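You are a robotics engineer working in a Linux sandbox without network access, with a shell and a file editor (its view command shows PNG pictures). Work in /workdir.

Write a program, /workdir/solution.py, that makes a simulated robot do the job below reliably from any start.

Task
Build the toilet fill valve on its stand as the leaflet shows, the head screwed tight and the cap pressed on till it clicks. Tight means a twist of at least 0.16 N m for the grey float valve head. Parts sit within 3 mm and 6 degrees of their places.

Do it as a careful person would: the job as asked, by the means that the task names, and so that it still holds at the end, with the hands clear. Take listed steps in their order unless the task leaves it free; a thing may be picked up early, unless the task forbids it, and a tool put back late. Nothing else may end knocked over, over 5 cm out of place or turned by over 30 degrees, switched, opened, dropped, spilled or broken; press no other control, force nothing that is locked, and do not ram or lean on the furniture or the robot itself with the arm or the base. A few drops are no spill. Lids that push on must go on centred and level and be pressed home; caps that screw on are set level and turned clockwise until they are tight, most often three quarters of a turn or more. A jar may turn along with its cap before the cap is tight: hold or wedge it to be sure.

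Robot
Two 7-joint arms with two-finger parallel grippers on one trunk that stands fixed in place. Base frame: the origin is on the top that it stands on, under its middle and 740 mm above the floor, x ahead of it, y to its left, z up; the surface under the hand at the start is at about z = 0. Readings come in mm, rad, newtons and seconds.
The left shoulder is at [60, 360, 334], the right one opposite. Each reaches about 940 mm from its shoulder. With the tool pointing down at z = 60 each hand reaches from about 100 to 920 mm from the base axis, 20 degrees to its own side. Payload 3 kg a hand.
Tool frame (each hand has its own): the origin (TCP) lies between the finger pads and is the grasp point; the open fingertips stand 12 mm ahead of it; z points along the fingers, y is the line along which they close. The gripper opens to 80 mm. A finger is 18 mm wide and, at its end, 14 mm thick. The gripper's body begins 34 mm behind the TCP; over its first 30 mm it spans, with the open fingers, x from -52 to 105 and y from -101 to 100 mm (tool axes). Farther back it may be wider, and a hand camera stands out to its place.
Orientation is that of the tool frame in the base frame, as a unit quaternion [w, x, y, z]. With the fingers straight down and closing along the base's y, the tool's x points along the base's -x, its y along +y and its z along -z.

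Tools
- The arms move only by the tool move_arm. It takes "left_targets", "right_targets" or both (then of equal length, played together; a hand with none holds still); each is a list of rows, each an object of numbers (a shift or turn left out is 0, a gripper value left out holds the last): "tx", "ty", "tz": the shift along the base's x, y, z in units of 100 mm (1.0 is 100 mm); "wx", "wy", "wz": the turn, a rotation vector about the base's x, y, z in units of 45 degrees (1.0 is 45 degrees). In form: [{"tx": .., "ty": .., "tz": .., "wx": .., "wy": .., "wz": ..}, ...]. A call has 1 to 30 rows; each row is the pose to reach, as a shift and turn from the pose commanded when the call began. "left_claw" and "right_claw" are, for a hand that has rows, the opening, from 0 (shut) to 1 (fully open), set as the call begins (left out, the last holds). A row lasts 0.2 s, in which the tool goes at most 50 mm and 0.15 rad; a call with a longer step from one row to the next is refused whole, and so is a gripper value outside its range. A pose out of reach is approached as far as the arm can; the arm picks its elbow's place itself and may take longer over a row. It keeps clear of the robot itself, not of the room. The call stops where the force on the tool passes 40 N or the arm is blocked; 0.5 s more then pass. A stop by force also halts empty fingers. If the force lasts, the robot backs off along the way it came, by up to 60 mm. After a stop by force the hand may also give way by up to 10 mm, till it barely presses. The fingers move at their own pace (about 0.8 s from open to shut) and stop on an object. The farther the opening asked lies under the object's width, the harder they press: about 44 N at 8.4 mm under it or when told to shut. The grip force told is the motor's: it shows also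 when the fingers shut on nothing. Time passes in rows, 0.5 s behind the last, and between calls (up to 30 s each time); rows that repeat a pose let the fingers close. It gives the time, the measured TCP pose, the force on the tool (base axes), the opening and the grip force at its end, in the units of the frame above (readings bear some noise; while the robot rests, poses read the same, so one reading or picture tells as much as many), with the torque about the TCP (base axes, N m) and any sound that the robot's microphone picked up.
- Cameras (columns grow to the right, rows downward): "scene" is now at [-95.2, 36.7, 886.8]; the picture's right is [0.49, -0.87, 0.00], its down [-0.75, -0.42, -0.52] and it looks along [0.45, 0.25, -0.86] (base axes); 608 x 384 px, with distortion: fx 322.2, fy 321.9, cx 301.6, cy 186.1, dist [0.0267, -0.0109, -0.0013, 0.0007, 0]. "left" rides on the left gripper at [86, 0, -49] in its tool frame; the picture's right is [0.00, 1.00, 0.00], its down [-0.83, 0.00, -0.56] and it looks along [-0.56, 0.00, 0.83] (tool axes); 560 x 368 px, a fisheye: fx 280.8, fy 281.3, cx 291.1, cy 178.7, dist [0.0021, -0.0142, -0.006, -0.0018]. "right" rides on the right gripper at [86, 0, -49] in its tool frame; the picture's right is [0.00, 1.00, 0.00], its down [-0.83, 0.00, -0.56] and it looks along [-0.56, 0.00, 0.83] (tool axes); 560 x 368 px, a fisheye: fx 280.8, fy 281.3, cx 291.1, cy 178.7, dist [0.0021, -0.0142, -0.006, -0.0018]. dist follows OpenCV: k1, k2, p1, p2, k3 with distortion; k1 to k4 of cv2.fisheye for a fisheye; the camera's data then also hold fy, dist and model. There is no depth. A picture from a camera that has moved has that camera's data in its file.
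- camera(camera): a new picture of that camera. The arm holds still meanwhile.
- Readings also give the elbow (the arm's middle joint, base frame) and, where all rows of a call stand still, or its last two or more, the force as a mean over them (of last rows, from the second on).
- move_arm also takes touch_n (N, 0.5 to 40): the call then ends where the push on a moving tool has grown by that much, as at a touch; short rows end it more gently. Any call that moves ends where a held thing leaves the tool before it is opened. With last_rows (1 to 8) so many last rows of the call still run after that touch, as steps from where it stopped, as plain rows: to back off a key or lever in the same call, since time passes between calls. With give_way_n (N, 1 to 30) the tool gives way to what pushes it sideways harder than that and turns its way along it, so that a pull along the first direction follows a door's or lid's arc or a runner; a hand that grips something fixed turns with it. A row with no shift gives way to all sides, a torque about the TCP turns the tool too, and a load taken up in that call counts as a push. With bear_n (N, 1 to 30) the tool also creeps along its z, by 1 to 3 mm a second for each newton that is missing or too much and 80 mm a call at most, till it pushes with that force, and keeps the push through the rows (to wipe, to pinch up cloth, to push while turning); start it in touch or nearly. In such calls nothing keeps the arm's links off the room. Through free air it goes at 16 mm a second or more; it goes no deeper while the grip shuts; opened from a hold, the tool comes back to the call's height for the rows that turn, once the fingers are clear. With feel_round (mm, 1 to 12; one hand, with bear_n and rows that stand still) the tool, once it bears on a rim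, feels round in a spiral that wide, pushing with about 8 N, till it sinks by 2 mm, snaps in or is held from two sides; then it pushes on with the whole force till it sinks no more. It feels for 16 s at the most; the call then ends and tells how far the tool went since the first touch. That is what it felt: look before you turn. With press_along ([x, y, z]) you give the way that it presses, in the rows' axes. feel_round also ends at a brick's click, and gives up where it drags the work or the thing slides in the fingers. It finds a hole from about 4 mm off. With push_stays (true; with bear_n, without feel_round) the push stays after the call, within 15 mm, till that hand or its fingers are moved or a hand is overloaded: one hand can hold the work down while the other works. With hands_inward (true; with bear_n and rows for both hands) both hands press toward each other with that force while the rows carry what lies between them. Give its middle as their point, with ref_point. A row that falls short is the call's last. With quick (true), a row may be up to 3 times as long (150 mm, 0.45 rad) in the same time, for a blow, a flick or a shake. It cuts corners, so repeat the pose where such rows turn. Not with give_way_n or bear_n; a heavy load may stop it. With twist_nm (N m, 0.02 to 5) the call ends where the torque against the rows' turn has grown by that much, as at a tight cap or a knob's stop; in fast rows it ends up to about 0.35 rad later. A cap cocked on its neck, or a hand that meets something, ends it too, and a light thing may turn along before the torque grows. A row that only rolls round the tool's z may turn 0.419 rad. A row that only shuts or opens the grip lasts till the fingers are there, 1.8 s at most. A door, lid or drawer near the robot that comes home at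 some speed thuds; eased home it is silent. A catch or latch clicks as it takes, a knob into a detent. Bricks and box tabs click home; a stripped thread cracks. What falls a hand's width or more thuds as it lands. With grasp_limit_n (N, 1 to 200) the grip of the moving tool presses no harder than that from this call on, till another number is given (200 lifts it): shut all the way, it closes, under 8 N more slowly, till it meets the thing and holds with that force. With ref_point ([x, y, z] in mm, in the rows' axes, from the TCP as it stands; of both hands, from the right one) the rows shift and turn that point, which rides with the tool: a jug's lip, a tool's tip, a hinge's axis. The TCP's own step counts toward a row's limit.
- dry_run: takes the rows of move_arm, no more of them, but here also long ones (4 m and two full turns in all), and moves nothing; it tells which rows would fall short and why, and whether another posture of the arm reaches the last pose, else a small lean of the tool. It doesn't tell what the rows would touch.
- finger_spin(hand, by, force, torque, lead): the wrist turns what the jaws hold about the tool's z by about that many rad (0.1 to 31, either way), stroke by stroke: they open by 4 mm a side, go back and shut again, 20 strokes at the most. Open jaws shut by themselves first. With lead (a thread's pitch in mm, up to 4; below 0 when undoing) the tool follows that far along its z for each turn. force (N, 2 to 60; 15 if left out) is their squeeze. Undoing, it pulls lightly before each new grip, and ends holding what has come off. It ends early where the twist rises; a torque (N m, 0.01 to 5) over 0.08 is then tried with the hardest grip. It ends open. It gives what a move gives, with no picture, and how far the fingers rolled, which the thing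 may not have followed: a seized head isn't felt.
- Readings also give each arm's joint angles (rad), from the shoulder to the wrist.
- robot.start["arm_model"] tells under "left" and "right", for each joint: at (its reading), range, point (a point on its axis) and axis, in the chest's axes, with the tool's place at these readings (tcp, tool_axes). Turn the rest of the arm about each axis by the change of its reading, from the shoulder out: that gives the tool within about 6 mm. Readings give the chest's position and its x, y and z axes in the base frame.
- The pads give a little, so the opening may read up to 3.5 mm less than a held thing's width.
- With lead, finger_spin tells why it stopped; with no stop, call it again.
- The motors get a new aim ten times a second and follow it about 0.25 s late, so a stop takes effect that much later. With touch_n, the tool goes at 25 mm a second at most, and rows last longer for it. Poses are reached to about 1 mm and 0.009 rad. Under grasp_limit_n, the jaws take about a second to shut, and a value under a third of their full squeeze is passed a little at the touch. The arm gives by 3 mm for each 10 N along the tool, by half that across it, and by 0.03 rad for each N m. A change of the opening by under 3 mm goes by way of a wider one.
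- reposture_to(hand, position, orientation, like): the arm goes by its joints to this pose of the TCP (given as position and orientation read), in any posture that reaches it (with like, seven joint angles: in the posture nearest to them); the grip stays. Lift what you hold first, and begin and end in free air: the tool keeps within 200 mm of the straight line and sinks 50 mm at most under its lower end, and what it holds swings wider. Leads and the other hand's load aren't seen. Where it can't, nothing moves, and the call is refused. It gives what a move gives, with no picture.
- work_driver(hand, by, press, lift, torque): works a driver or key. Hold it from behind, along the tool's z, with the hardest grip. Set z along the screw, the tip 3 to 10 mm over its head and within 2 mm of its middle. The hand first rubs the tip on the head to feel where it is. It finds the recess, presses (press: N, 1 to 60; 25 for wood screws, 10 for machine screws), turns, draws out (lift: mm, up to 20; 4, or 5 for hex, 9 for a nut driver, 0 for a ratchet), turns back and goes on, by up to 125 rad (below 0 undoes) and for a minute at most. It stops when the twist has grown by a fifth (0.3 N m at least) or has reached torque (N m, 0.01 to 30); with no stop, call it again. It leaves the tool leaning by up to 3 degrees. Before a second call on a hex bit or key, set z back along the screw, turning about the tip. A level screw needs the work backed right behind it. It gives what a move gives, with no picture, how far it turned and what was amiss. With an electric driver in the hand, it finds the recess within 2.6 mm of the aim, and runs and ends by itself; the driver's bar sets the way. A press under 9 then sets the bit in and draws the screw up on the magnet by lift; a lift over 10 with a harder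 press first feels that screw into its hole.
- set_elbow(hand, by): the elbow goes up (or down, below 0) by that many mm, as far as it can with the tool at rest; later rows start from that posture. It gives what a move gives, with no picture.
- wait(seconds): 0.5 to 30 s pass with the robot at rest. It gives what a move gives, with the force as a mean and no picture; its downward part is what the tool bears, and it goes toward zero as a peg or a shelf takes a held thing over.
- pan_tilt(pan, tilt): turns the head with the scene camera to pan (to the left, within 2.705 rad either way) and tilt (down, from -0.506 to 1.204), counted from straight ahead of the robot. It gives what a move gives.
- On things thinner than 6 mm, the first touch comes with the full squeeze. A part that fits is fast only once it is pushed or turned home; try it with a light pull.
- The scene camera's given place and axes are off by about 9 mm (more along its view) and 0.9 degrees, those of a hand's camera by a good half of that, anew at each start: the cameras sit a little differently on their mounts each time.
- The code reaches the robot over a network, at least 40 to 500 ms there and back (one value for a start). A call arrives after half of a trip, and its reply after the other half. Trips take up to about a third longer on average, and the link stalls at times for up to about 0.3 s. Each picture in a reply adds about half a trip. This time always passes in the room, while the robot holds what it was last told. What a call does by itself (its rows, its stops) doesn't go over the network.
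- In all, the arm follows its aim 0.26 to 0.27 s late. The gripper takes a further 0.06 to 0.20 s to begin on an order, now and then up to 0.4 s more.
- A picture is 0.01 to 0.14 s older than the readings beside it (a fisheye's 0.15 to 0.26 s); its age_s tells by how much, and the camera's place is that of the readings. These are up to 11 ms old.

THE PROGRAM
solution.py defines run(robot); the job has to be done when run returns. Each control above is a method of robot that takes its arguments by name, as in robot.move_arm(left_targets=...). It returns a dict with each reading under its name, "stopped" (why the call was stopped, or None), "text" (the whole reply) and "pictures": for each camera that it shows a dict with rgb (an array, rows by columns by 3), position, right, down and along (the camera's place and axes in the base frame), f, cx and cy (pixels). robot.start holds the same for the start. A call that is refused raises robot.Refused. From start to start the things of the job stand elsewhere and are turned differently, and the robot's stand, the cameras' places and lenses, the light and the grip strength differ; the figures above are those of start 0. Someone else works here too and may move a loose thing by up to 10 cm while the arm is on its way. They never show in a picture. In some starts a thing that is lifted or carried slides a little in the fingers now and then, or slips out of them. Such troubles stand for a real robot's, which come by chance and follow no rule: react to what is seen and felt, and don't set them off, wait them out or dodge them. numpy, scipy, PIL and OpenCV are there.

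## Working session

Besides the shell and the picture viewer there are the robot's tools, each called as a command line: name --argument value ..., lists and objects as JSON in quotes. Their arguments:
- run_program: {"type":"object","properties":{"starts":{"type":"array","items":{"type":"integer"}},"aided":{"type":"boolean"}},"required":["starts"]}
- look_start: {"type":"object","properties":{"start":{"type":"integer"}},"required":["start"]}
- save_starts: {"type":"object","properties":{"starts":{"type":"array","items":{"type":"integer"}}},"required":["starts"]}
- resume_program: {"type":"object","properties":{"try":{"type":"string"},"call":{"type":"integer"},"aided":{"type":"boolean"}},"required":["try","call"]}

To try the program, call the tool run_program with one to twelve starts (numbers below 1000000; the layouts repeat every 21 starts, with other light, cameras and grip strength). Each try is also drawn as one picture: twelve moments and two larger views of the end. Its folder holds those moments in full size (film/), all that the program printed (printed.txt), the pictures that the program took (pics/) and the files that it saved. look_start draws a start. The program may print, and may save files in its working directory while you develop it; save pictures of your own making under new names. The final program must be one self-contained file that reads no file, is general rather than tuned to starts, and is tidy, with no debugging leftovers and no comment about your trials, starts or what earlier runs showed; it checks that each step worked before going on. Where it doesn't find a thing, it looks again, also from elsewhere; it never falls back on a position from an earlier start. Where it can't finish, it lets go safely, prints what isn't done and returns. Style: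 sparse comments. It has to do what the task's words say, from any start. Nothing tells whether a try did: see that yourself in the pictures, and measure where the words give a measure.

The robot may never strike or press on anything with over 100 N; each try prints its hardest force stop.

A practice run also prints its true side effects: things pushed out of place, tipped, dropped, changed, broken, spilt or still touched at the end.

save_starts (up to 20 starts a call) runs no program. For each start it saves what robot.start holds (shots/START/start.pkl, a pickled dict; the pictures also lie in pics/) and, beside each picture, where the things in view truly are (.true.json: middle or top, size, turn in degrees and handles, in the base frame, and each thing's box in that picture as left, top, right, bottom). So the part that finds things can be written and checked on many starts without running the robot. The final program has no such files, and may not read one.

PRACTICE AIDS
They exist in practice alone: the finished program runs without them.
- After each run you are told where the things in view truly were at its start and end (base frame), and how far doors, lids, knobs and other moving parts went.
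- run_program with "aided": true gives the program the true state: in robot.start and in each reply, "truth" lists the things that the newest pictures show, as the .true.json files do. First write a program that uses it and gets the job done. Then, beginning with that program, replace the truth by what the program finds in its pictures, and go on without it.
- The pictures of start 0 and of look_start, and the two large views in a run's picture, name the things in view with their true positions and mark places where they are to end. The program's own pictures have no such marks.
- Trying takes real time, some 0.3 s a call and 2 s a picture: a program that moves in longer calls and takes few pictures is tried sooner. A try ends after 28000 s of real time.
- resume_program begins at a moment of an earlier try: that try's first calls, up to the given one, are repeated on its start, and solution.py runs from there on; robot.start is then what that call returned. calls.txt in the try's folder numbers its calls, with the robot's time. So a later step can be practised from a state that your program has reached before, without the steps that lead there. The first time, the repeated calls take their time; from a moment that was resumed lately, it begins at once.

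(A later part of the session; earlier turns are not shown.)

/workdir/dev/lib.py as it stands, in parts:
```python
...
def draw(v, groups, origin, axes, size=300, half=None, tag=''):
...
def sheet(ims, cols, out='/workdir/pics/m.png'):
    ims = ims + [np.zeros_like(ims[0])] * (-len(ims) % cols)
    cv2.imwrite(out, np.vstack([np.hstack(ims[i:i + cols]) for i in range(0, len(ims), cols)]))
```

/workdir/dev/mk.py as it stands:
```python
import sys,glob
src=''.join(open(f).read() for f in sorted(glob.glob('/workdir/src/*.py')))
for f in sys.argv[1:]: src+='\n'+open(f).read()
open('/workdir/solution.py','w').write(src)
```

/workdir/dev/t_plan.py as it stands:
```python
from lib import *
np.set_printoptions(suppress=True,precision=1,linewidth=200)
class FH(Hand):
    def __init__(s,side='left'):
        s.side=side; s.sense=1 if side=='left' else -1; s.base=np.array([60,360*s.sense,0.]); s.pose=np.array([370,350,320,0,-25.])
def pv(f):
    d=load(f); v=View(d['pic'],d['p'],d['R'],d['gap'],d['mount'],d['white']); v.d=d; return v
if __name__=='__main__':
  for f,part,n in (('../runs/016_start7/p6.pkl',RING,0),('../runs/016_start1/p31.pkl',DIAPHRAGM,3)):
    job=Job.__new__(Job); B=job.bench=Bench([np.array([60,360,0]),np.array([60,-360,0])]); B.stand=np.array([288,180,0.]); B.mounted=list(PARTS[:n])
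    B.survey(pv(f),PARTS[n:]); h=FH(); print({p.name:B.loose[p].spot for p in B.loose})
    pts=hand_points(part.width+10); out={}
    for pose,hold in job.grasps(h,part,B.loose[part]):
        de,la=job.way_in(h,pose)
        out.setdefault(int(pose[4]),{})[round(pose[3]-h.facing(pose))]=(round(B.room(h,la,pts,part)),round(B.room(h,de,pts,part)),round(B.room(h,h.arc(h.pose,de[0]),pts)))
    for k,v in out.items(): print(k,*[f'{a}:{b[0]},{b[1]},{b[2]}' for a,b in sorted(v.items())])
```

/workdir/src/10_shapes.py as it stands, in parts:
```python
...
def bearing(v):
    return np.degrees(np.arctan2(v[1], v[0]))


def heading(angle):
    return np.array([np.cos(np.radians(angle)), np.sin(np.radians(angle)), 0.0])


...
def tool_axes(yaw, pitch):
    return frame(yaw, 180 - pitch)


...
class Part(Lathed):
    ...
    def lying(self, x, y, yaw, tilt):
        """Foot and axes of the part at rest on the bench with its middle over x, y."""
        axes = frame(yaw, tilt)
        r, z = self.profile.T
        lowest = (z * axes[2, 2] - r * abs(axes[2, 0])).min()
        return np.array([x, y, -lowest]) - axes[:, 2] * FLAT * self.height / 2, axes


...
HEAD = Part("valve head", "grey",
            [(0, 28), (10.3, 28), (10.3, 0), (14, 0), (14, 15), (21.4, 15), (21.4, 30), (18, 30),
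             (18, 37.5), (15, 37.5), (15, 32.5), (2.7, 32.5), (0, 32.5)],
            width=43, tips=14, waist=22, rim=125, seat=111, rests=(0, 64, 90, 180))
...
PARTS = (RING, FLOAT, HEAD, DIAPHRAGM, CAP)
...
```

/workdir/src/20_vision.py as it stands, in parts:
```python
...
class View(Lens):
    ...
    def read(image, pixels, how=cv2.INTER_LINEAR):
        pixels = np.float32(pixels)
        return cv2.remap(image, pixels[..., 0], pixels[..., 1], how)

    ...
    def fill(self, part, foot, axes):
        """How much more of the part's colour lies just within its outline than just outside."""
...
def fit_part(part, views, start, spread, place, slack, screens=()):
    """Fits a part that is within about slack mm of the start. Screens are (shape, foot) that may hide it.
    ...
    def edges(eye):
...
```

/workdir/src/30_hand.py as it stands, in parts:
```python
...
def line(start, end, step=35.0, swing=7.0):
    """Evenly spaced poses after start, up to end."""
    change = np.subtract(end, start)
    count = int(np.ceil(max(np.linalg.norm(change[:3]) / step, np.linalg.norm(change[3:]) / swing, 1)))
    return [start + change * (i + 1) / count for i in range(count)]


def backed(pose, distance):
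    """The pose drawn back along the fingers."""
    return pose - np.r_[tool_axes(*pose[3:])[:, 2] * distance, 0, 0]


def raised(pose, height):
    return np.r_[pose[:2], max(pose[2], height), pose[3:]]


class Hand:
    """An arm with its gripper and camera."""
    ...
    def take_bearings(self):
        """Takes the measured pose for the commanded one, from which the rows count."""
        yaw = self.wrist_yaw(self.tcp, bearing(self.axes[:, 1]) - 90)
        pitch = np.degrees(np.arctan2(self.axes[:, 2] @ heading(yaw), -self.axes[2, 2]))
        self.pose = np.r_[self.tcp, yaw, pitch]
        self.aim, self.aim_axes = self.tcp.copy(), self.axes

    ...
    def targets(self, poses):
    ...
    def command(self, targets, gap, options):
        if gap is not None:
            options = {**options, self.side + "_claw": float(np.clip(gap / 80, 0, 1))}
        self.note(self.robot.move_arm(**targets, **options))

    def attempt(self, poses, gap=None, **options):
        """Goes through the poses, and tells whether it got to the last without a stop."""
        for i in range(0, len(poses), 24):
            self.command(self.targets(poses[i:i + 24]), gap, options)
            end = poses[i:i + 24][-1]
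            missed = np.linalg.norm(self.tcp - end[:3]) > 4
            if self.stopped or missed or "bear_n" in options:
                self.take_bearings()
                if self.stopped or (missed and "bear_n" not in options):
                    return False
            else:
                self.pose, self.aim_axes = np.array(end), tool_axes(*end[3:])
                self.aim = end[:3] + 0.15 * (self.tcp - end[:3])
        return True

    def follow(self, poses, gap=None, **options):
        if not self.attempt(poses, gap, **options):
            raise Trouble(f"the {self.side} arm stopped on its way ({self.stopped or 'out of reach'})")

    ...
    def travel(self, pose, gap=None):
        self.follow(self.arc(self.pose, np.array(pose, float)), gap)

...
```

```bash
cd /workdir && ls runs/013_start7 runs/017_start2; head -c 5000 runs/013_start7/printed.txt; cat dev/x_lean.py | head -50; cat dev/drysum.py
```

```text
runs/013_start7:
calls.txt
film
film.png
pics
printed.txt
solution.py

runs/017_start2:
calls.txt
film
film.png
pics
printed.txt
solution.py
-40 [250.5 439.   33.7] [250.5 439.   33.7  20.3 -40.1] stopped in row 7 (left hand): the force on the tool changed by as much as was asked; the commanded pose now lies on the row's line, as far along as the tool got [ 0.   -0.04  0.  ]
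-50 [249.2 441.1  28.5] [249.2 441.1  28.5  19.7 -50. ] stopped in row 10 (left hand): the force on the tool changed by as much as was asked; the commanded pose now lies on the row's line, as far along as the tool got [-0.02 -0.02  0.  ]
-55 [250.  439.5  16.7] [250.  439.5  16.7  19.8 -54.9] stopped in row 16 (left hand): the force on the tool changed by as much as was asked; the commanded pose now lies on the row's line, as far along as the tool got [ 0.01  0.   -0.02]
-62 [249.  440.9  24.8] [249.  440.9  24.8  20.2 -61.8] stopped in row 12 (left hand): the force on the tool changed by as much as was asked; the commanded pose now lies on the row's line, as far along as the tool got [ 0.02 -0.06  0.02]
25 [400.6 519.   14.8] [400.6 519.   14.8  20.2  24.8] stopped in row 17 (left hand): the force on the tool changed by as much as was asked; the commanded pose now lies on the row's line, as far along as the tool got [-0.01  0.    0.01]
30 [399.2 520.3  15.1] [399.2 520.3  15.1  19.7  30. ] stopped in row 17 (left hand): the force on the tool changed by as much as was asked; the commanded pose now lies on the row's line, as far along as the tool got [-0.02 -0.01  0.  ]
36 [400.  520.1  16.1] [400.  520.1  16.1  20.2  35.8] stopped in row 16 (left hand): the force on the tool changed by as much as was asked; the commanded pose now lies on the row's line, as far along as the tool got [-0.05  0.1   0.  ]
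-45 -48 [130, 140, 140]
-45 -54 [120, 130, 130]
-45 -60 [112, 120, 120]
0 -48 [130, 130, 130]
0 -54 [120, 120, 120]
0 -60 [112, 112, 120]
30 -48 [130, 130, 130]
30 -54 [120, 120, 120]
30 -60 [104, 104, 112]
0 [265, 265, 265, 265, 265]
-8 [229, 229, 237, 258, 272]
-16 [186, 193, 208, 244, 265]
-24 [172, 158, 172, 222, 251]
-32 [158, 150, 150, 201, 208]
-40 [143, 143, 143, 201, 201]
-48 [129, 129, 129, 201, 201]
def run(robot):
    a, b = Hand(robot,'left'), Hand(robot,'right')
    b.travel([380,-250,380,0,0])
    a.travel([330,400,200,0,0],gap=45)
    for x,y,yaw,pitch in [(250,440,20,-40),(250,440,20,-50),(250,440,20,-55),(250,440,20,-62),(400,520,20,25),(400,520,20,30),(400,520,20,36)]:
        a.travel([x,y,150,yaw,pitch]); a.go(np.array([x,y,45,yaw,pitch]))
        a.attempt(line(a.pose,[x,y,5,yaw,pitch],2),touch_n=2)
        print(pitch,a.tcp,a.pose.round(1),a.stopped,a.torque)
        a.go(raised(a.pose,150))
    a.travel([330,400,220,0,-30])
    for be in (-45,0,30):
      for pitch in (-48,-54,-60):
        o=[]
        for dy in (0,25,-25):
          best=None
          for r in (140,130,120,112,104):
            g=np.r_[(a.base+heading(be)*r)[:2],21,be+dy,pitch]; m=backed(g,130); gate=raised(m,200)
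            if not a.reaches(a.arc(a.pose,gate)+line(gate,m)+line(m,g)): break
            best=r
          o.append(best)
        print(be,pitch,o)
    for pitch in (0,-8,-16,-24,-32,-40,-48):
        o=[]
        for dy in (0,40,-40,90,-90):
          best=None; be=10
          lo,hi=100,330
          for k in range(5):
            r=(lo+hi)/2
            g=np.r_[(a.base+heading(be)*r)[:2],16,be+dy,pitch]; m=backed(g,90); gate=raised(m,200)
            if a.reaches(a.arc(a.pose,gate)+line(gate,m)+line(m,g)): hi=r
            else: lo=r
          o.append(round(hi))
        print(pitch,o)
import re,sys
L=open(sys.argv[1]).read().splitlines()
cur=None
for l in L:
    m=re.match(r'([LR] \(\d+, \d+\)) (-?\d+) (.*)',l)
    if not m: print('\n'+l[:110],end=''); cur=None; continue
    if m[1]!=cur: cur=m[1]; print('\n'+cur,end=': ')
    t=m[3]
    if 'every row' in t: s='OK'
    else:
        why=re.search(r'row (\d): (.*?); short by ([\d.]+)',t)
        s=f"r{why[1]}{why[2].split()[-1][:4]}{int(float(why[3]))}"+('P' if 'no clear' not in t else 'l' if 'turned by' in t else '')
    print(m[2],s,end=' | ')
```

```bash
cd /workdir && cat > dev/x_right.py <<'E'
def run(robot):
    a, b = Hand(robot,'left'), Hand(robot,'right')
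    b.travel([380,-250,380,0,0])
    a.travel([370,350,320,0,-25],gap=45)
    def code(pose):
        pose=np.array(pose,float); m=backed(pose,60); gate=raised(m,210)
        try: t = robot.dry_run(**b.targets([gate]+line(gate,m,40)+line(m,pose,20)))['text']
        except robot.Refused as e: return 'x'
        return 'O' if 'fall short' not in t else 's' if 'itself' in t else '.'
    b.travel([300,60,330,75,0])
    for be,r in ((45,400),(90,400),(130,400)):
        p=a.base+heading(be)*r
        a.travel([p[0],p[1],380,be,0]); t=robot.wait(seconds=0.5)
        print('park',be,r,t['left_joint angles'],t['left_elbow'])
        robot.camera(camera='scene')
        for spot in ((204,274),(158,271),(179,359),(120,260),(217,379),(170,420)):
            away=bearing(a.base[:2]-spot)
            print(spot,round(away),*[f'{pitch}:'+''.join(code([*spot,17,away+dy,pitch]) for dy in (-90,-60,-30,0,30)) for pitch in (0,12,24,33)])
    print(robot.dry_run(**b.targets([np.array([158,271,17,140,0.])]))['text'])
E
python3 dev/mk.py dev/x_right.py
```

```text
(no output)
```

run_program --starts '[3]'

```text
start 3: the program crashed; ended at 8 s after 3 calls; force stops 0; side effects: none; picture: runs/018_start3/film.png
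truly, at the start (base frame, mm): yellow lock ring middle [219.0, 321.0, 7.0], turned -74.0 degrees; black float middle [383.0, 217.0, 22.0], turned -101.0 degrees; red diaphragm middle [158.0, 271.0, 10.0], turned -90.0 degrees; grey float valve head middle [401.0, 330.0, 19.0], turned -106.0 degrees; teal top cap middle [360.0, 433.0, 14.0], turned -111.0 degrees; fill valve leaflet middle [568.0, 282.0, 133.0], turned -87.0 degrees; mixer lever middle [249.0, -137.0, 128.0], turned -35.0 degrees; chrome dome middle [268.0, -110.0, 100.0], turned -35.0 degrees; mixer leaflet middle [547.0, -240.0, 133.0], turned -90.0 degrees
truly, at the end (base frame, mm): yellow lock ring middle [219.0, 321.0, 7.0], turned -74.0 degrees; black float middle [383.0, 217.0, 22.0], turned -101.0 degrees; red diaphragm middle [158.0, 271.0, 10.0], turned -90.0 degrees; grey float valve head middle [401.0, 330.0, 19.0], turned -106.0 degrees; teal top cap middle [360.0, 433.0, 14.0], turned -111.0 degrees; mixer lever middle [249.0, -137.0, 128.0], turned -35.0 degrees; chrome dome middle [268.0, -110.0, 100.0], turned -35.0 degrees; fill valve leaflet middle [568.0, 282.0, 133.0], turned -87.0 degrees; new cartridge middle [357.0, -246.0, 33.0], turned -35.0 degrees
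Traceback (most recent call last):
  File "solution.py", line 962, in run
    b.travel([300,60,330,75,0])
    ~~~~~~~~^^^^^^^^^^^^^^^^^^^
  File "solution.py", line 525, in travel
    self.follow(self.arc(self.pose, np.array(pose, float)), gap)
    ~~~~~~~~~~~^^^^^^^^^^^^^^^^^^^^^^^^^^^^^^^^^^^^^^^^^^^^^^^^^
  File "solution.py", line 519, in follow
    raise Trouble(f"the {self.side} arm stopped on its way ({self.stopped or 'out of reach'})")
<run_path>.Trouble: the right arm stopped on its way (out of reach)
```

```bash
cd /workdir && for s in 0 1 2 3 4 5 7; do echo "== $s"; grep -E "touched|slid|TROUBLE|SOUND|felt" runs/016_start$s/log.txt | cut -c1-130; done; grep -h "in hand" runs/016_start4/log.txt runs/016_start5/log.txt | tail -22; tail -5 runs/016_start5/calls.txt | cut -c1-400
```

```text
== 0
[54s p11] touched [ -0.12  -0.28 122.4 ] [0.5 0.8 0.7] stopped in row 6 (left hand): the force on the tool changed by as much
[57s p11] touched [  1.68  -0.74 123.7 ] [-0.5 -0.4  0.8] stopped in row 5 (left hand): the force on the tool changed by as much
[61s p11] touched [ -0.72   0.45 122.8 ] [ 1.7 -1.1  0.8] stopped in row 8 (left hand): the force on the tool changed by as much
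[66s p11] touched [ -0.24   0.38 116.7 ] [ 0.5 -0.7 -0.7] stopped in row 11 (left hand): the force on the tool changed by as muc
[68s p11] slid True [ 0.16  0.28 81.7 ] [-3.4 -2.1  1.5]
[110s p19] touched [  0.42   0.14 113.3 ] [-0.7  0.4 -1.1] None
[113s p19] slid True [ 0.22  0.44 63.5 ] [-0.3  0.3 -0.4]
[153s p27] touched [ -0.01   0.06 122.7 ] [-0.4 -1.2 -0.3] stopped in row 6 (left hand): the force on the tool changed by as much
[158s p27] felt [ -0.68   0.35 117.1 ] [0.1 0.  0.7] left joints allow a turn about the tool's z of: [2.094, -1.396] / the left to
[245s p27] TROUBLE the left arm stopped on its way (out of reach) left joints allow a turn about the tool's z of: [2.094, -0.175]
== 1
[44s p11] touched [  0.06   0.2  122.  ] [-0.6  0.6 -0.6] stopped in row 6 (left hand): the force on the tool changed by as much
[47s p11] touched [  1.23   0.27 123.2 ] [-1.2 -0.7  0.6] stopped in row 7 (left hand): the force on the tool changed by as much
[52s p11] touched [ -0.25  -0.19 113.4 ] [ 3.   2.1 -0.1] None
[54s p11] slid True [-0.35 -0.29 81.4 ] [2.8 2.  1.3]
[84s p19] touched [  0.02  -0.14 113.4 ] [ 0.  -0.2 -0.2] None
[86s p19] slid True [ 0.22  0.36 63.5 ] [ 0.6  0.9 -0.1]
[116s p27] touched [  0.55   0.14 123.2 ] [-0.8  0.6  1. ] stopped in row 6 (left hand): the force on the tool changed by as much
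[119s p27] felt [ -0.67   0.36 117.4 ] [-1.1  0.5 -0.2] left joints allow a turn about the tool's z of: [3.491, -2.618] / the left
[227s p30] TROUBLE the diaphragm is out of reach left joints allow a turn about the tool's z of: [3.665, -3.142]
== 2
[48s p11] touched [  0.25  -0.62 122.5 ] [ 0.6 -0.1 -0.2] stopped in row 7 (left hand): the force on the tool changed by as much
[50s p11] touched [  2.21  -1.15 123.9 ] [-0.6 -0.6  0.4] stopped in row 6 (left hand): the force on the tool changed by as much
[54s p11] touched [ -1.61   1.57 123.6 ] [-0.1 -1.1  0.1] stopped in row 7 (left hand): the force on the tool changed by as much
[56s p11] touched [  0.91   0.77 123.3 ] [-0.9  0.3  0.1] stopped in row 5 (left hand): the force on the tool changed by as much
[60s p11] touched [ -0.26  -0.36 113.8 ] [1.2 3.5 0.4] None
[62s p11] slid True [-0.33  0.1  82.5 ] [3.8 4.6 3.6]
[98s p19] touched [ -0.16   0.85 113.5 ] [ 0.7 -0.1 -0.4] None
[101s p19] slid True [-0.26 -0.76 63.  ] [ 0.4  0.3 -1.1]
[136s p27] touched [ -0.13   0.33 117.2 ] [-0.8  0.4  0.2] stopped in row 10 (left hand): the force on the tool changed by as muc
[254s p29] TROUBLE the left arm stopped on its way (out of reach) left joints allow a turn about the tool's z of: [3.665, -3.142]
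== 3
[26s p5] TROUBLE the left arm stopped on its way (out of reach) left joints allow a turn about the tool's z of: [4.712, -3.142]
== 4
[54s p11] touched [ -0.12   0.66 113.  ] [0.6 0.5 0.1] None
[56s p11] slid True [ 0.28 -0.04 79.4 ] [ 0.3  0.5 -0.2]
[86s p17] TROUBLE the left arm stopped on its way (stopped in row 8 (left hand): the held thing left the tool; the commanded pose 
== 5
[44s p11] touched [  0.13  -0.19 122.2 ] [ 0.2 -0.7 -0.5] stopped in row 7 (left hand): the force on the tool changed by as much
[47s p11] touched [  0.62  -0.35 113.  ] [-1.9 -2.9  1.5] None
[49s p11] slid True [ 0.45 -0.14 79.5 ] [-0.5 -1.7  0.2]
[80s p19] touched [ -0.1    0.13 113.2 ] [-1.2 -0.5 -1.1] None
[83s p19] slid True [ 0.1  -0.27 62.7 ] [ 0.6  1.2 -0.8]
[108s p25] SOUND heard: thud
[109s p26] TROUBLE the left arm stopped on its way (stopped in row 2 (left hand): the held thing left the tool; the commanded pose
== 7
[25s p6] TROUBLE the lock ring is out of reach left joints allow a turn about the tool's z of: [3.665, -3.142]
[42s p9] in hand [ 0.15 -1.68  0.4 ] 0.47 0.95 32.9
[46s p10] in hand [ 0.11 -1.49  0.01] 0.52 1.0 32.9
[49s p11] in hand [ 0.14 -1.69  0.29] 0.55 1.0 32.9
[83s p17] in hand [ 0.15  0.07 -1.  ] 0.53 0.63 53.1
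[35s p9] in hand [ 0.52 -0.51  0.43] 0.68 0.98 32.9
[38s p10] in hand [ 0.51 -0.45  0.25] 0.76 1.0 32.9
[40s p11] in hand [ 0.57 -0.7   0.54] 0.78 1.0 32.9
[71s p17] in hand [ 0.71 -0.31 -0.79] 0.58 0.79 52.8
[74s p18] in hand [ 0.46 -0.28  0.08] 0.54 0.47 52.8
[76s p19] in hand [ 0.92 -0.09 -0.73] 0.52 0.56 52.2
[105s p25] in hand [ 0.36 -0.44  0.34] 0.46 0.79 42.6
[108s p26] in hand [ 4.09 -2.2  -1.39] 0.11 0 40.8
81 108.3 s dry_run
82 109.1 s move_arm
83 109.2 s camera
84 111.9 s move_arm
85 112.0 s camera
```

```bash
cd /workdir && python3 - <<'E'
s=open('src/30_hand.py').read()
old=s[s.index("    def attempt(self"):s.index("    def follow(self")]
new='''    def attempt(self, poses, gap=None, **options):
        """Goes through the poses, and tells whether it got to the last without a stop."""
        for i in range(0, len(poses), 24):
            stretch = np.array(poses[i:i + 24])
            end, length = stretch[-1], np.linalg.norm(stretch[:, :3] - self.aim, axis=1).max()
            self.command(self.targets(stretch), gap, options)
            miss = self.tcp - end[:3]
            if "bear_n" in options:
                end[2], miss[2] = self.tcp[2], 0
            if self.stopped or np.linalg.norm(miss) > 4 + 0.03 * length:
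                self.take_bearings()
                return False
            self.pose, self.aim_axes = end, tool_axes(*end[3:])
            self.aim = end[:3] + 0.2 * miss * (length < 40 and not options)
        return True

'''
s=s.replace(old,new)
open('src/30_hand.py','w').write(s)
E
python3 dev/mk.py dev/x_right.py
```

```text
(no output)
```

run_program --starts '[3]' --aided true

```text
start 3: the program ran to its end; ended at 46 s after 373 calls; force stops 0; side effects: none; picture: runs/019_start3/film.png
truly, at the start (base frame, mm): yellow lock ring middle [219.0, 321.0, 7.0], turned -74.0 degrees; black float middle [383.0, 217.0, 22.0], turned -101.0 degrees; red diaphragm middle [158.0, 271.0, 10.0], turned -90.0 degrees; grey float valve head middle [401.0, 330.0, 19.0], turned -106.0 degrees; teal top cap middle [360.0, 433.0, 14.0], turned -111.0 degrees; fill valve leaflet middle [568.0, 282.0, 133.0], turned -87.0 degrees; mixer lever middle [249.0, -137.0, 128.0], turned -35.0 degrees; chrome dome middle [268.0, -110.0, 100.0], turned -35.0 degrees; mixer leaflet middle [547.0, -240.0, 133.0], turned -90.0 degrees
truly, at the end (base frame, mm): yellow lock ring middle [219.0, 321.0, 7.0], turned -74.0 degrees; black float middle [383.0, 217.0, 22.0], turned -101.0 degrees; red diaphragm middle [158.0, 271.0, 10.0], turned -90.0 degrees; grey float valve head middle [401.0, 330.0, 19.0], turned -106.0 degrees; teal top cap middle [360.0, 433.0, 14.0], turned -111.0 degrees; mixer lever middle [249.0, -137.0, 128.0], turned -35.0 degrees; chrome dome middle [268.0, -110.0, 100.0], turned -35.0 degrees; fill valve leaflet middle [568.0, 282.0, 133.0], turned -87.0 degrees; new cartridge middle [357.0, -246.0, 33.0], turned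 -35.0 degrees
park 45 400 [-0.672, -0.487, -0.101, 2.44, -0.052, 1.19, 0.044] [-5.8, 321.2, 650.6]
(204, 274) 149 0:..... 12:..OOO 24:..OOO 33:.OOOO
(158, 271) 138 0:..... 12:..... 24:...O. 33:..OOO
(179, 359) 180 0:..... 12:..... 24:..... 33:.....
(120, 260) 121 0:..... 12:..... 24:..... 33:.....
(217, 379) -173 0:..... 12:..... 24:..OO. 33:..O..
(170, 420) -151 0:..... 12:..... 24:..... 33:.....
park 90 400 [-1.103, -0.536, -0.405, 2.442, -0.216, 1.204, 0.192] [-11.6, 290.3, 644.4]
(204, 274) 149 0:..... 12:..OOO 24:..OOO 33:.OOOO
(158, 271) 138 0:..... 12:..... 24:...O. 33:..OOO
(179, 359) 180 0:..... 12:..... 24:..... 33:.....
(120, 260) 121 0:..... 12:..... 24:..... 33:.....
(217, 379) -173 0:..... 12:..... 24:..... 33:..O..
(170, 420) -151 0:..... 12:..... 24:..... 33:.....
park 130 400 [-1.496, -0.635, -0.654, 2.417, -0.386, 1.276, 0.335] [-0.9, 227.2, 626.7]
(204, 274) 149 0:..... 12:..OO. 24:..OOO 33:.OOOO
(158, 271) 138 0:..... 12:..... 24:...O. 33:..OOO
(179, 359) 180 0:..... 12:..... 24:..... 33:.....
(120, 260) 121 0:..... 12:..... 24:..... 33:.....
(217, 379) -173 0:..... 12:..... 24:..O.. 33:..O..
(170, 420) -151 0:..... 12:..... 24:..... 33:.....
right hand would fall short: row 1 (row 1: the arm would meet the other arm; short by 53.0 mm and 0.14 rad; no clear posture reaches the last pose from here; it does with the tool turned by [0.332, 0.401, 0.0] rad about the base axes)
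```

```bash
cd /workdir && ls runs/019_start3/pics | head -20; ls runs/016_start6/film; python3 - <<'E'
import cv2,numpy as np,glob
fs=sorted(glob.glob('/workdir/runs/019_start3/pics/*scene*.png'))
ims=[cv2.imread(f) for f in fs[-4:]]
print(fs)
ims+= [np.zeros_like(ims[0])]*(4-len(ims))
cv2.imwrite('/workdir/pics/m.png',np.vstack([np.hstack(ims[:2]),np.hstack(ims[2:])]))
E
```

```text
000_left.json
000_left.png
000_right.json
000_right.png
000_scene.json
000_scene.png
008_scene.json
008_scene.png
133_scene.json
133_scene.png
258_scene.json
258_scene.png
00_0s.png
01_25s.png
02_44s.png
03_61s.png
04_82s.png
05_100s.png
06_126s.png
07_158s.png
08_197s.png
09_236s.png
10_279s.png
11_326s.png
['/workdir/runs/019_start3/pics/000_scene.png', '/workdir/runs/019_start3/pics/008_scene.png', '/workdir/runs/019_start3/pics/133_scene.png', '/workdir/runs/019_start3/pics/258_scene.png']
```

View /workdir/runs/016_start6/film.png

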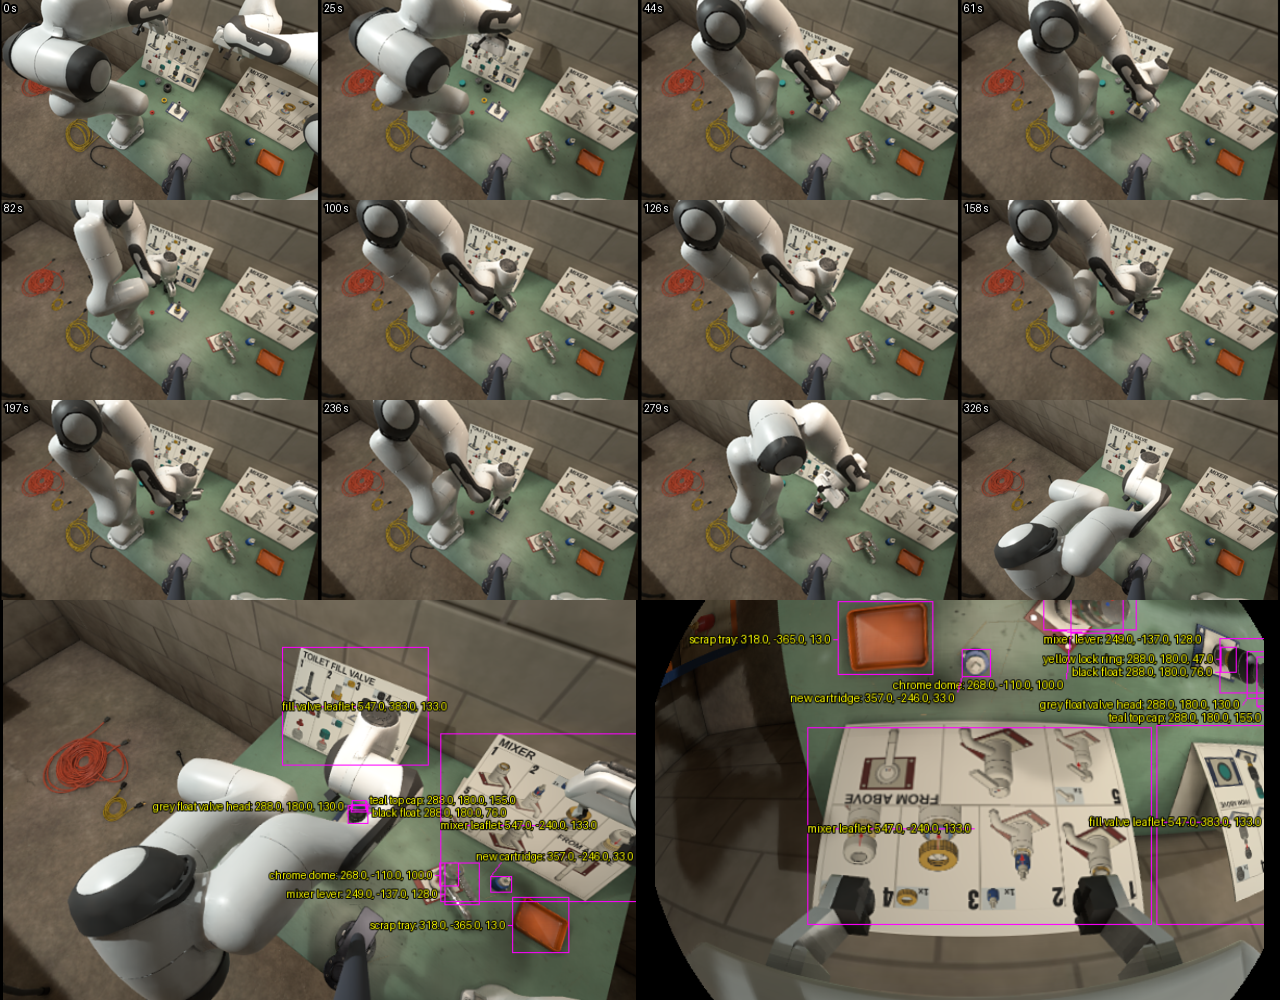

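View /workdir/pics/m.png

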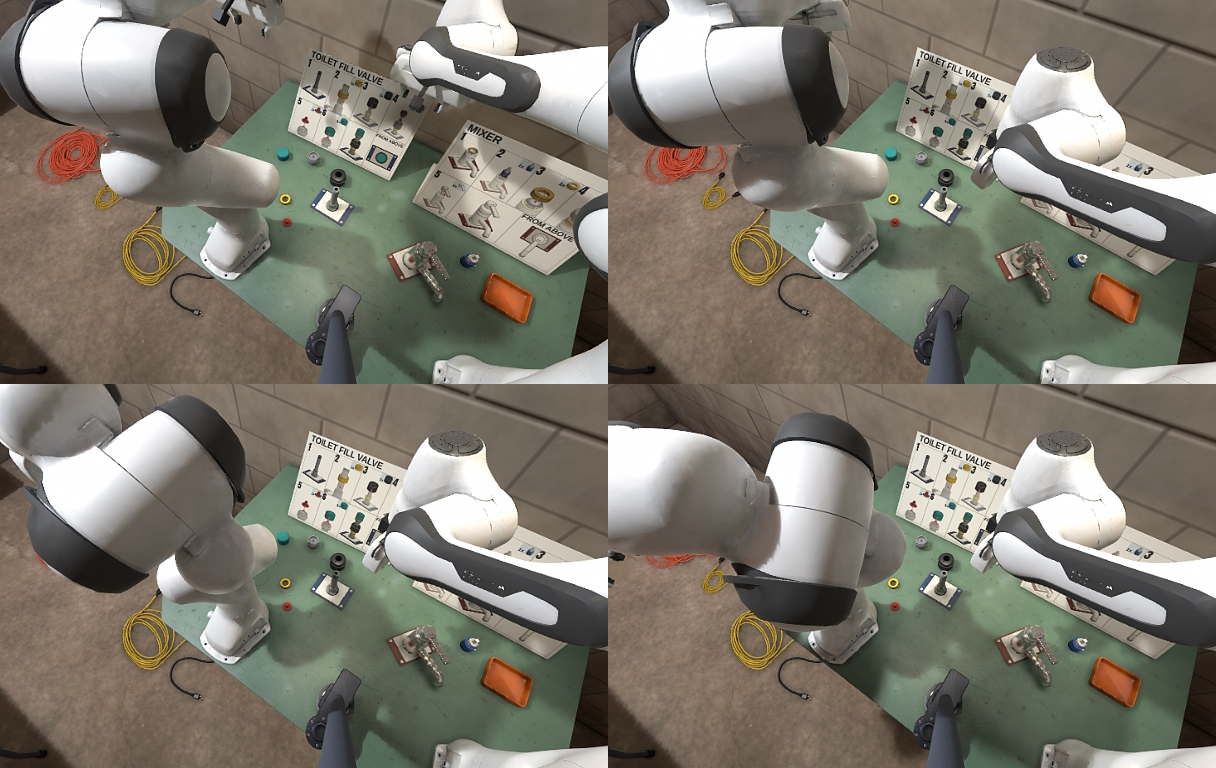

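```bash
cd /workdir/dev && cat > t_near.py <<'E'
from t_plan import *
import re
ims=[]
for s in (0,1,2,5,6):
    L=open(f'../runs/016_start{s}/log.txt').read().splitlines()
    near=[l for l in L if ' near ' in l][2]; n=int(re.search(r'p(\d+)\]',near)[1]); spot=np.array([float(x) for x in re.search(r'near \[(.*?)\]',near)[1].split()])
    v=pv(f'../runs/016_start{s}/p{n}.pkl')
    def place(x): return HEAD.lying(*x,0)
    x,fit=fit_part(HEAD,[v],[*spot,0],[5,5,20],place,5)
    f,a=place(x); print(s,near,x,round(fit,2),round(v.fill(HEAD,f,a),2))
    g=[HEAD.edges((v.eye-f)@a)]
    ims.append(draw(v,g,f,a,250)); rgb=v.rgb
    v.rgb=255*np.dstack([v.maps['grey'],v.maps['bench'],v.maps['teal']+v.maps['blue']+v.maps['yellow']+v.maps['red']]); ims.append(draw(v,g,f,a,250))
sheet(ims[::2]+ims[1::2],5)
E
python3 t_near.py
```

```text
0 [133s p23] near [403.95 415.46] 0.23 [403.9 415.5   0.1] 0.51 0.46
1 [103s p23] near [382.68 366.7 ] 0.38 [382.7 366.7  -0.2] 0.53 0.7
2 [119s p23] near [398.61 426.35] 0.13 [398.6 426.4   0.4] 0.48 0.27
5 [99s p23] near [388.29 417.89] 0.43 [388.3 417.9   0. ] 0.54 0.8
6 [114s p23] near [397.13 402.79] 0.19 [397.1 402.8   0.1] 0.55 0.34
```

View /workdir/pics/m.png

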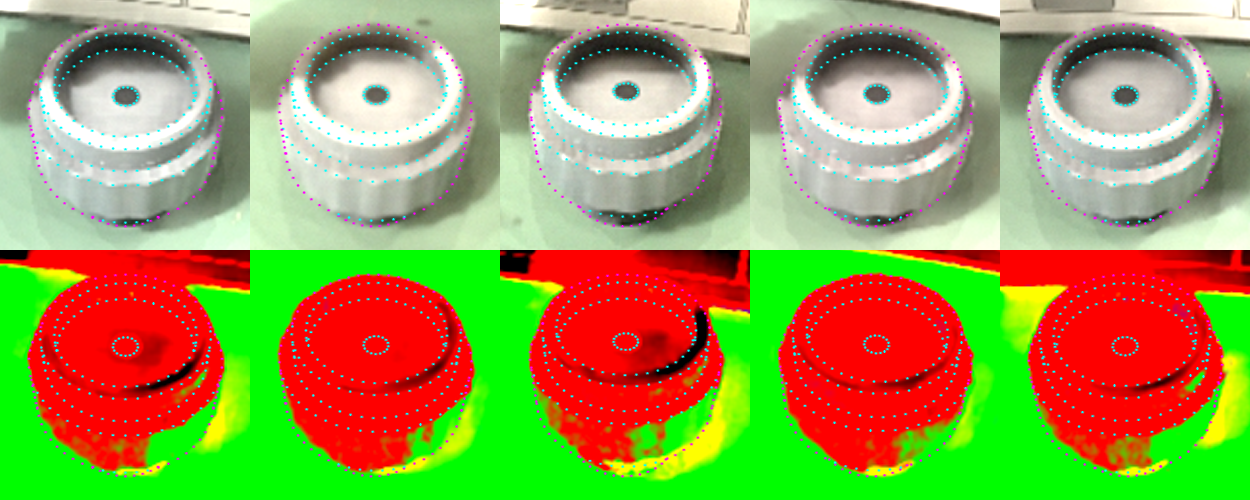

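```bash
cd /workdir/dev && cat > t_near2.py <<'E'
from t_plan import *
import re
from multiprocessing import Pool
def job(a):
    s,k=a
    L=open(f'../runs/016_start{s}/log.txt').read().splitlines()
    near=[l for l in L if ' near ' in l]
    if k>=len(near): return None
    near=near[k]; part=PARTS[k]; n=int(re.search(r'p(\d+)\]',near)[1]); spot=np.array([float(x) for x in re.search(r'near \[(.*?)\]',near)[1].split()])
    v=pv(f'../runs/016_start{s}/p{n}.pkl')
    def place(x): return part.lying(*x,0)
    good,bad=[],[]
    for d in (0,4,8,12,18,25,40):
      for an in (0,90,180,270) if d else (0,):
        x,fit=fit_part(part,[v],[*(spot+heading(an+20)[:2]*d),0],[5,5,20],place,5)
        (good if np.linalg.norm(x[:2]-spot)<1.5 else bad).append((fit,v.fill(part,*place(x)),d,np.linalg.norm(x[:2]-spot)))
    good,bad=np.array(good),np.array(bad)
    return f'{part.name:11s} {s} good fit {good[:,0].min():.2f} fill {good[:,1].min():.2f} upto {good[:,2].max():.0f} | bad from {bad[:,2].min():.0f} worst {np.round(bad[bad[:,0].argmax()],2).tolist()}'
if __name__=='__main__':
    for r in Pool(4).map(job,[(s,k) for k in range(5) for s in (0,1,2,4,5,6)]):
        if r: print(r)
E
nproc; time python3 t_near2.py
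```

```text
2
lock ring   0 good fit 0.62 fill 0.95 upto 4 | bad from 8 worst [0.16, 0.11, 8.0, 6.5]
lock ring   1 good fit 0.50 fill 0.76 upto 4 | bad from 8 worst [0.21, 0.27, 12.0, 5.81]
lock ring   2 good fit 0.55 fill 0.89 upto 4 | bad from 8 worst [0.2, 0.13, 8.0, 5.88]
lock ring   4 good fit 0.57 fill 0.95 upto 4 | bad from 8 worst [0.17, 0.0, 12.0, 8.07]
lock ring   5 good fit 0.74 fill 0.95 upto 4 | bad from 8 worst [0.18, 0.03, 8.0, 5.19]
lock ring   6 good fit 0.66 fill 0.97 upto 4 | bad from 8 worst [0.2, 0.3, 8.0, 5.22]
float       0 good fit 0.61 fill 0.75 upto 4 | bad from 8 worst [0.2, 0.15, 18.0, 16.4]
float       1 good fit 0.28 fill 0.61 upto 8 | bad from 8 worst [0.18, 0.27, 12.0, 10.87]
float       2 good fit 0.57 fill 0.59 upto 4 | bad from 8 worst [0.21, 0.49, 8.0, 4.74]
float       4 good fit 0.47 fill 0.81 upto 8 | bad from 8 worst [0.14, 0.17, 8.0, 5.7]
float       5 good fit 0.52 fill 0.75 upto 8 | bad from 8 worst [0.24, 0.5, 8.0, 3.87]
float       6 good fit 0.60 fill 0.89 upto 8 | bad from 8 worst [0.18, 0.34, 8.0, 3.7]
valve head  0 good fit 0.50 fill 0.46 upto 4 | bad from 4 worst [0.38, 0.54, 4.0, 1.56]
valve head  1 good fit 0.52 fill 0.69 upto 4 | bad from 8 worst [0.28, 0.61, 8.0, 3.09]
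valve head  2 good fit 0.47 fill 0.27 upto 4 | bad from 4 worst [0.24, 0.31, 4.0, 3.57]
valve head  5 good fit 0.53 fill 0.80 upto 4 | bad from 8 worst [0.29, 0.6, 8.0, 3.31]
valve head  6 good fit 0.55 fill 0.34 upto 4 | bad from 4 worst [0.28, 0.38, 4.0, 3.51]
diaphragm   6 good fit 0.66 fill 1.00 upto 4 | bad from 8 worst [0.17, 0.07, 8.0, 9.65]
top cap     6 good fit 0.27 fill 0.85 upto 8 | bad from 12 worst [0.14, 0.09, 12.0, 11.85]
real	0m13.820s
user	0m24.533s
sys	0m1.428s
```

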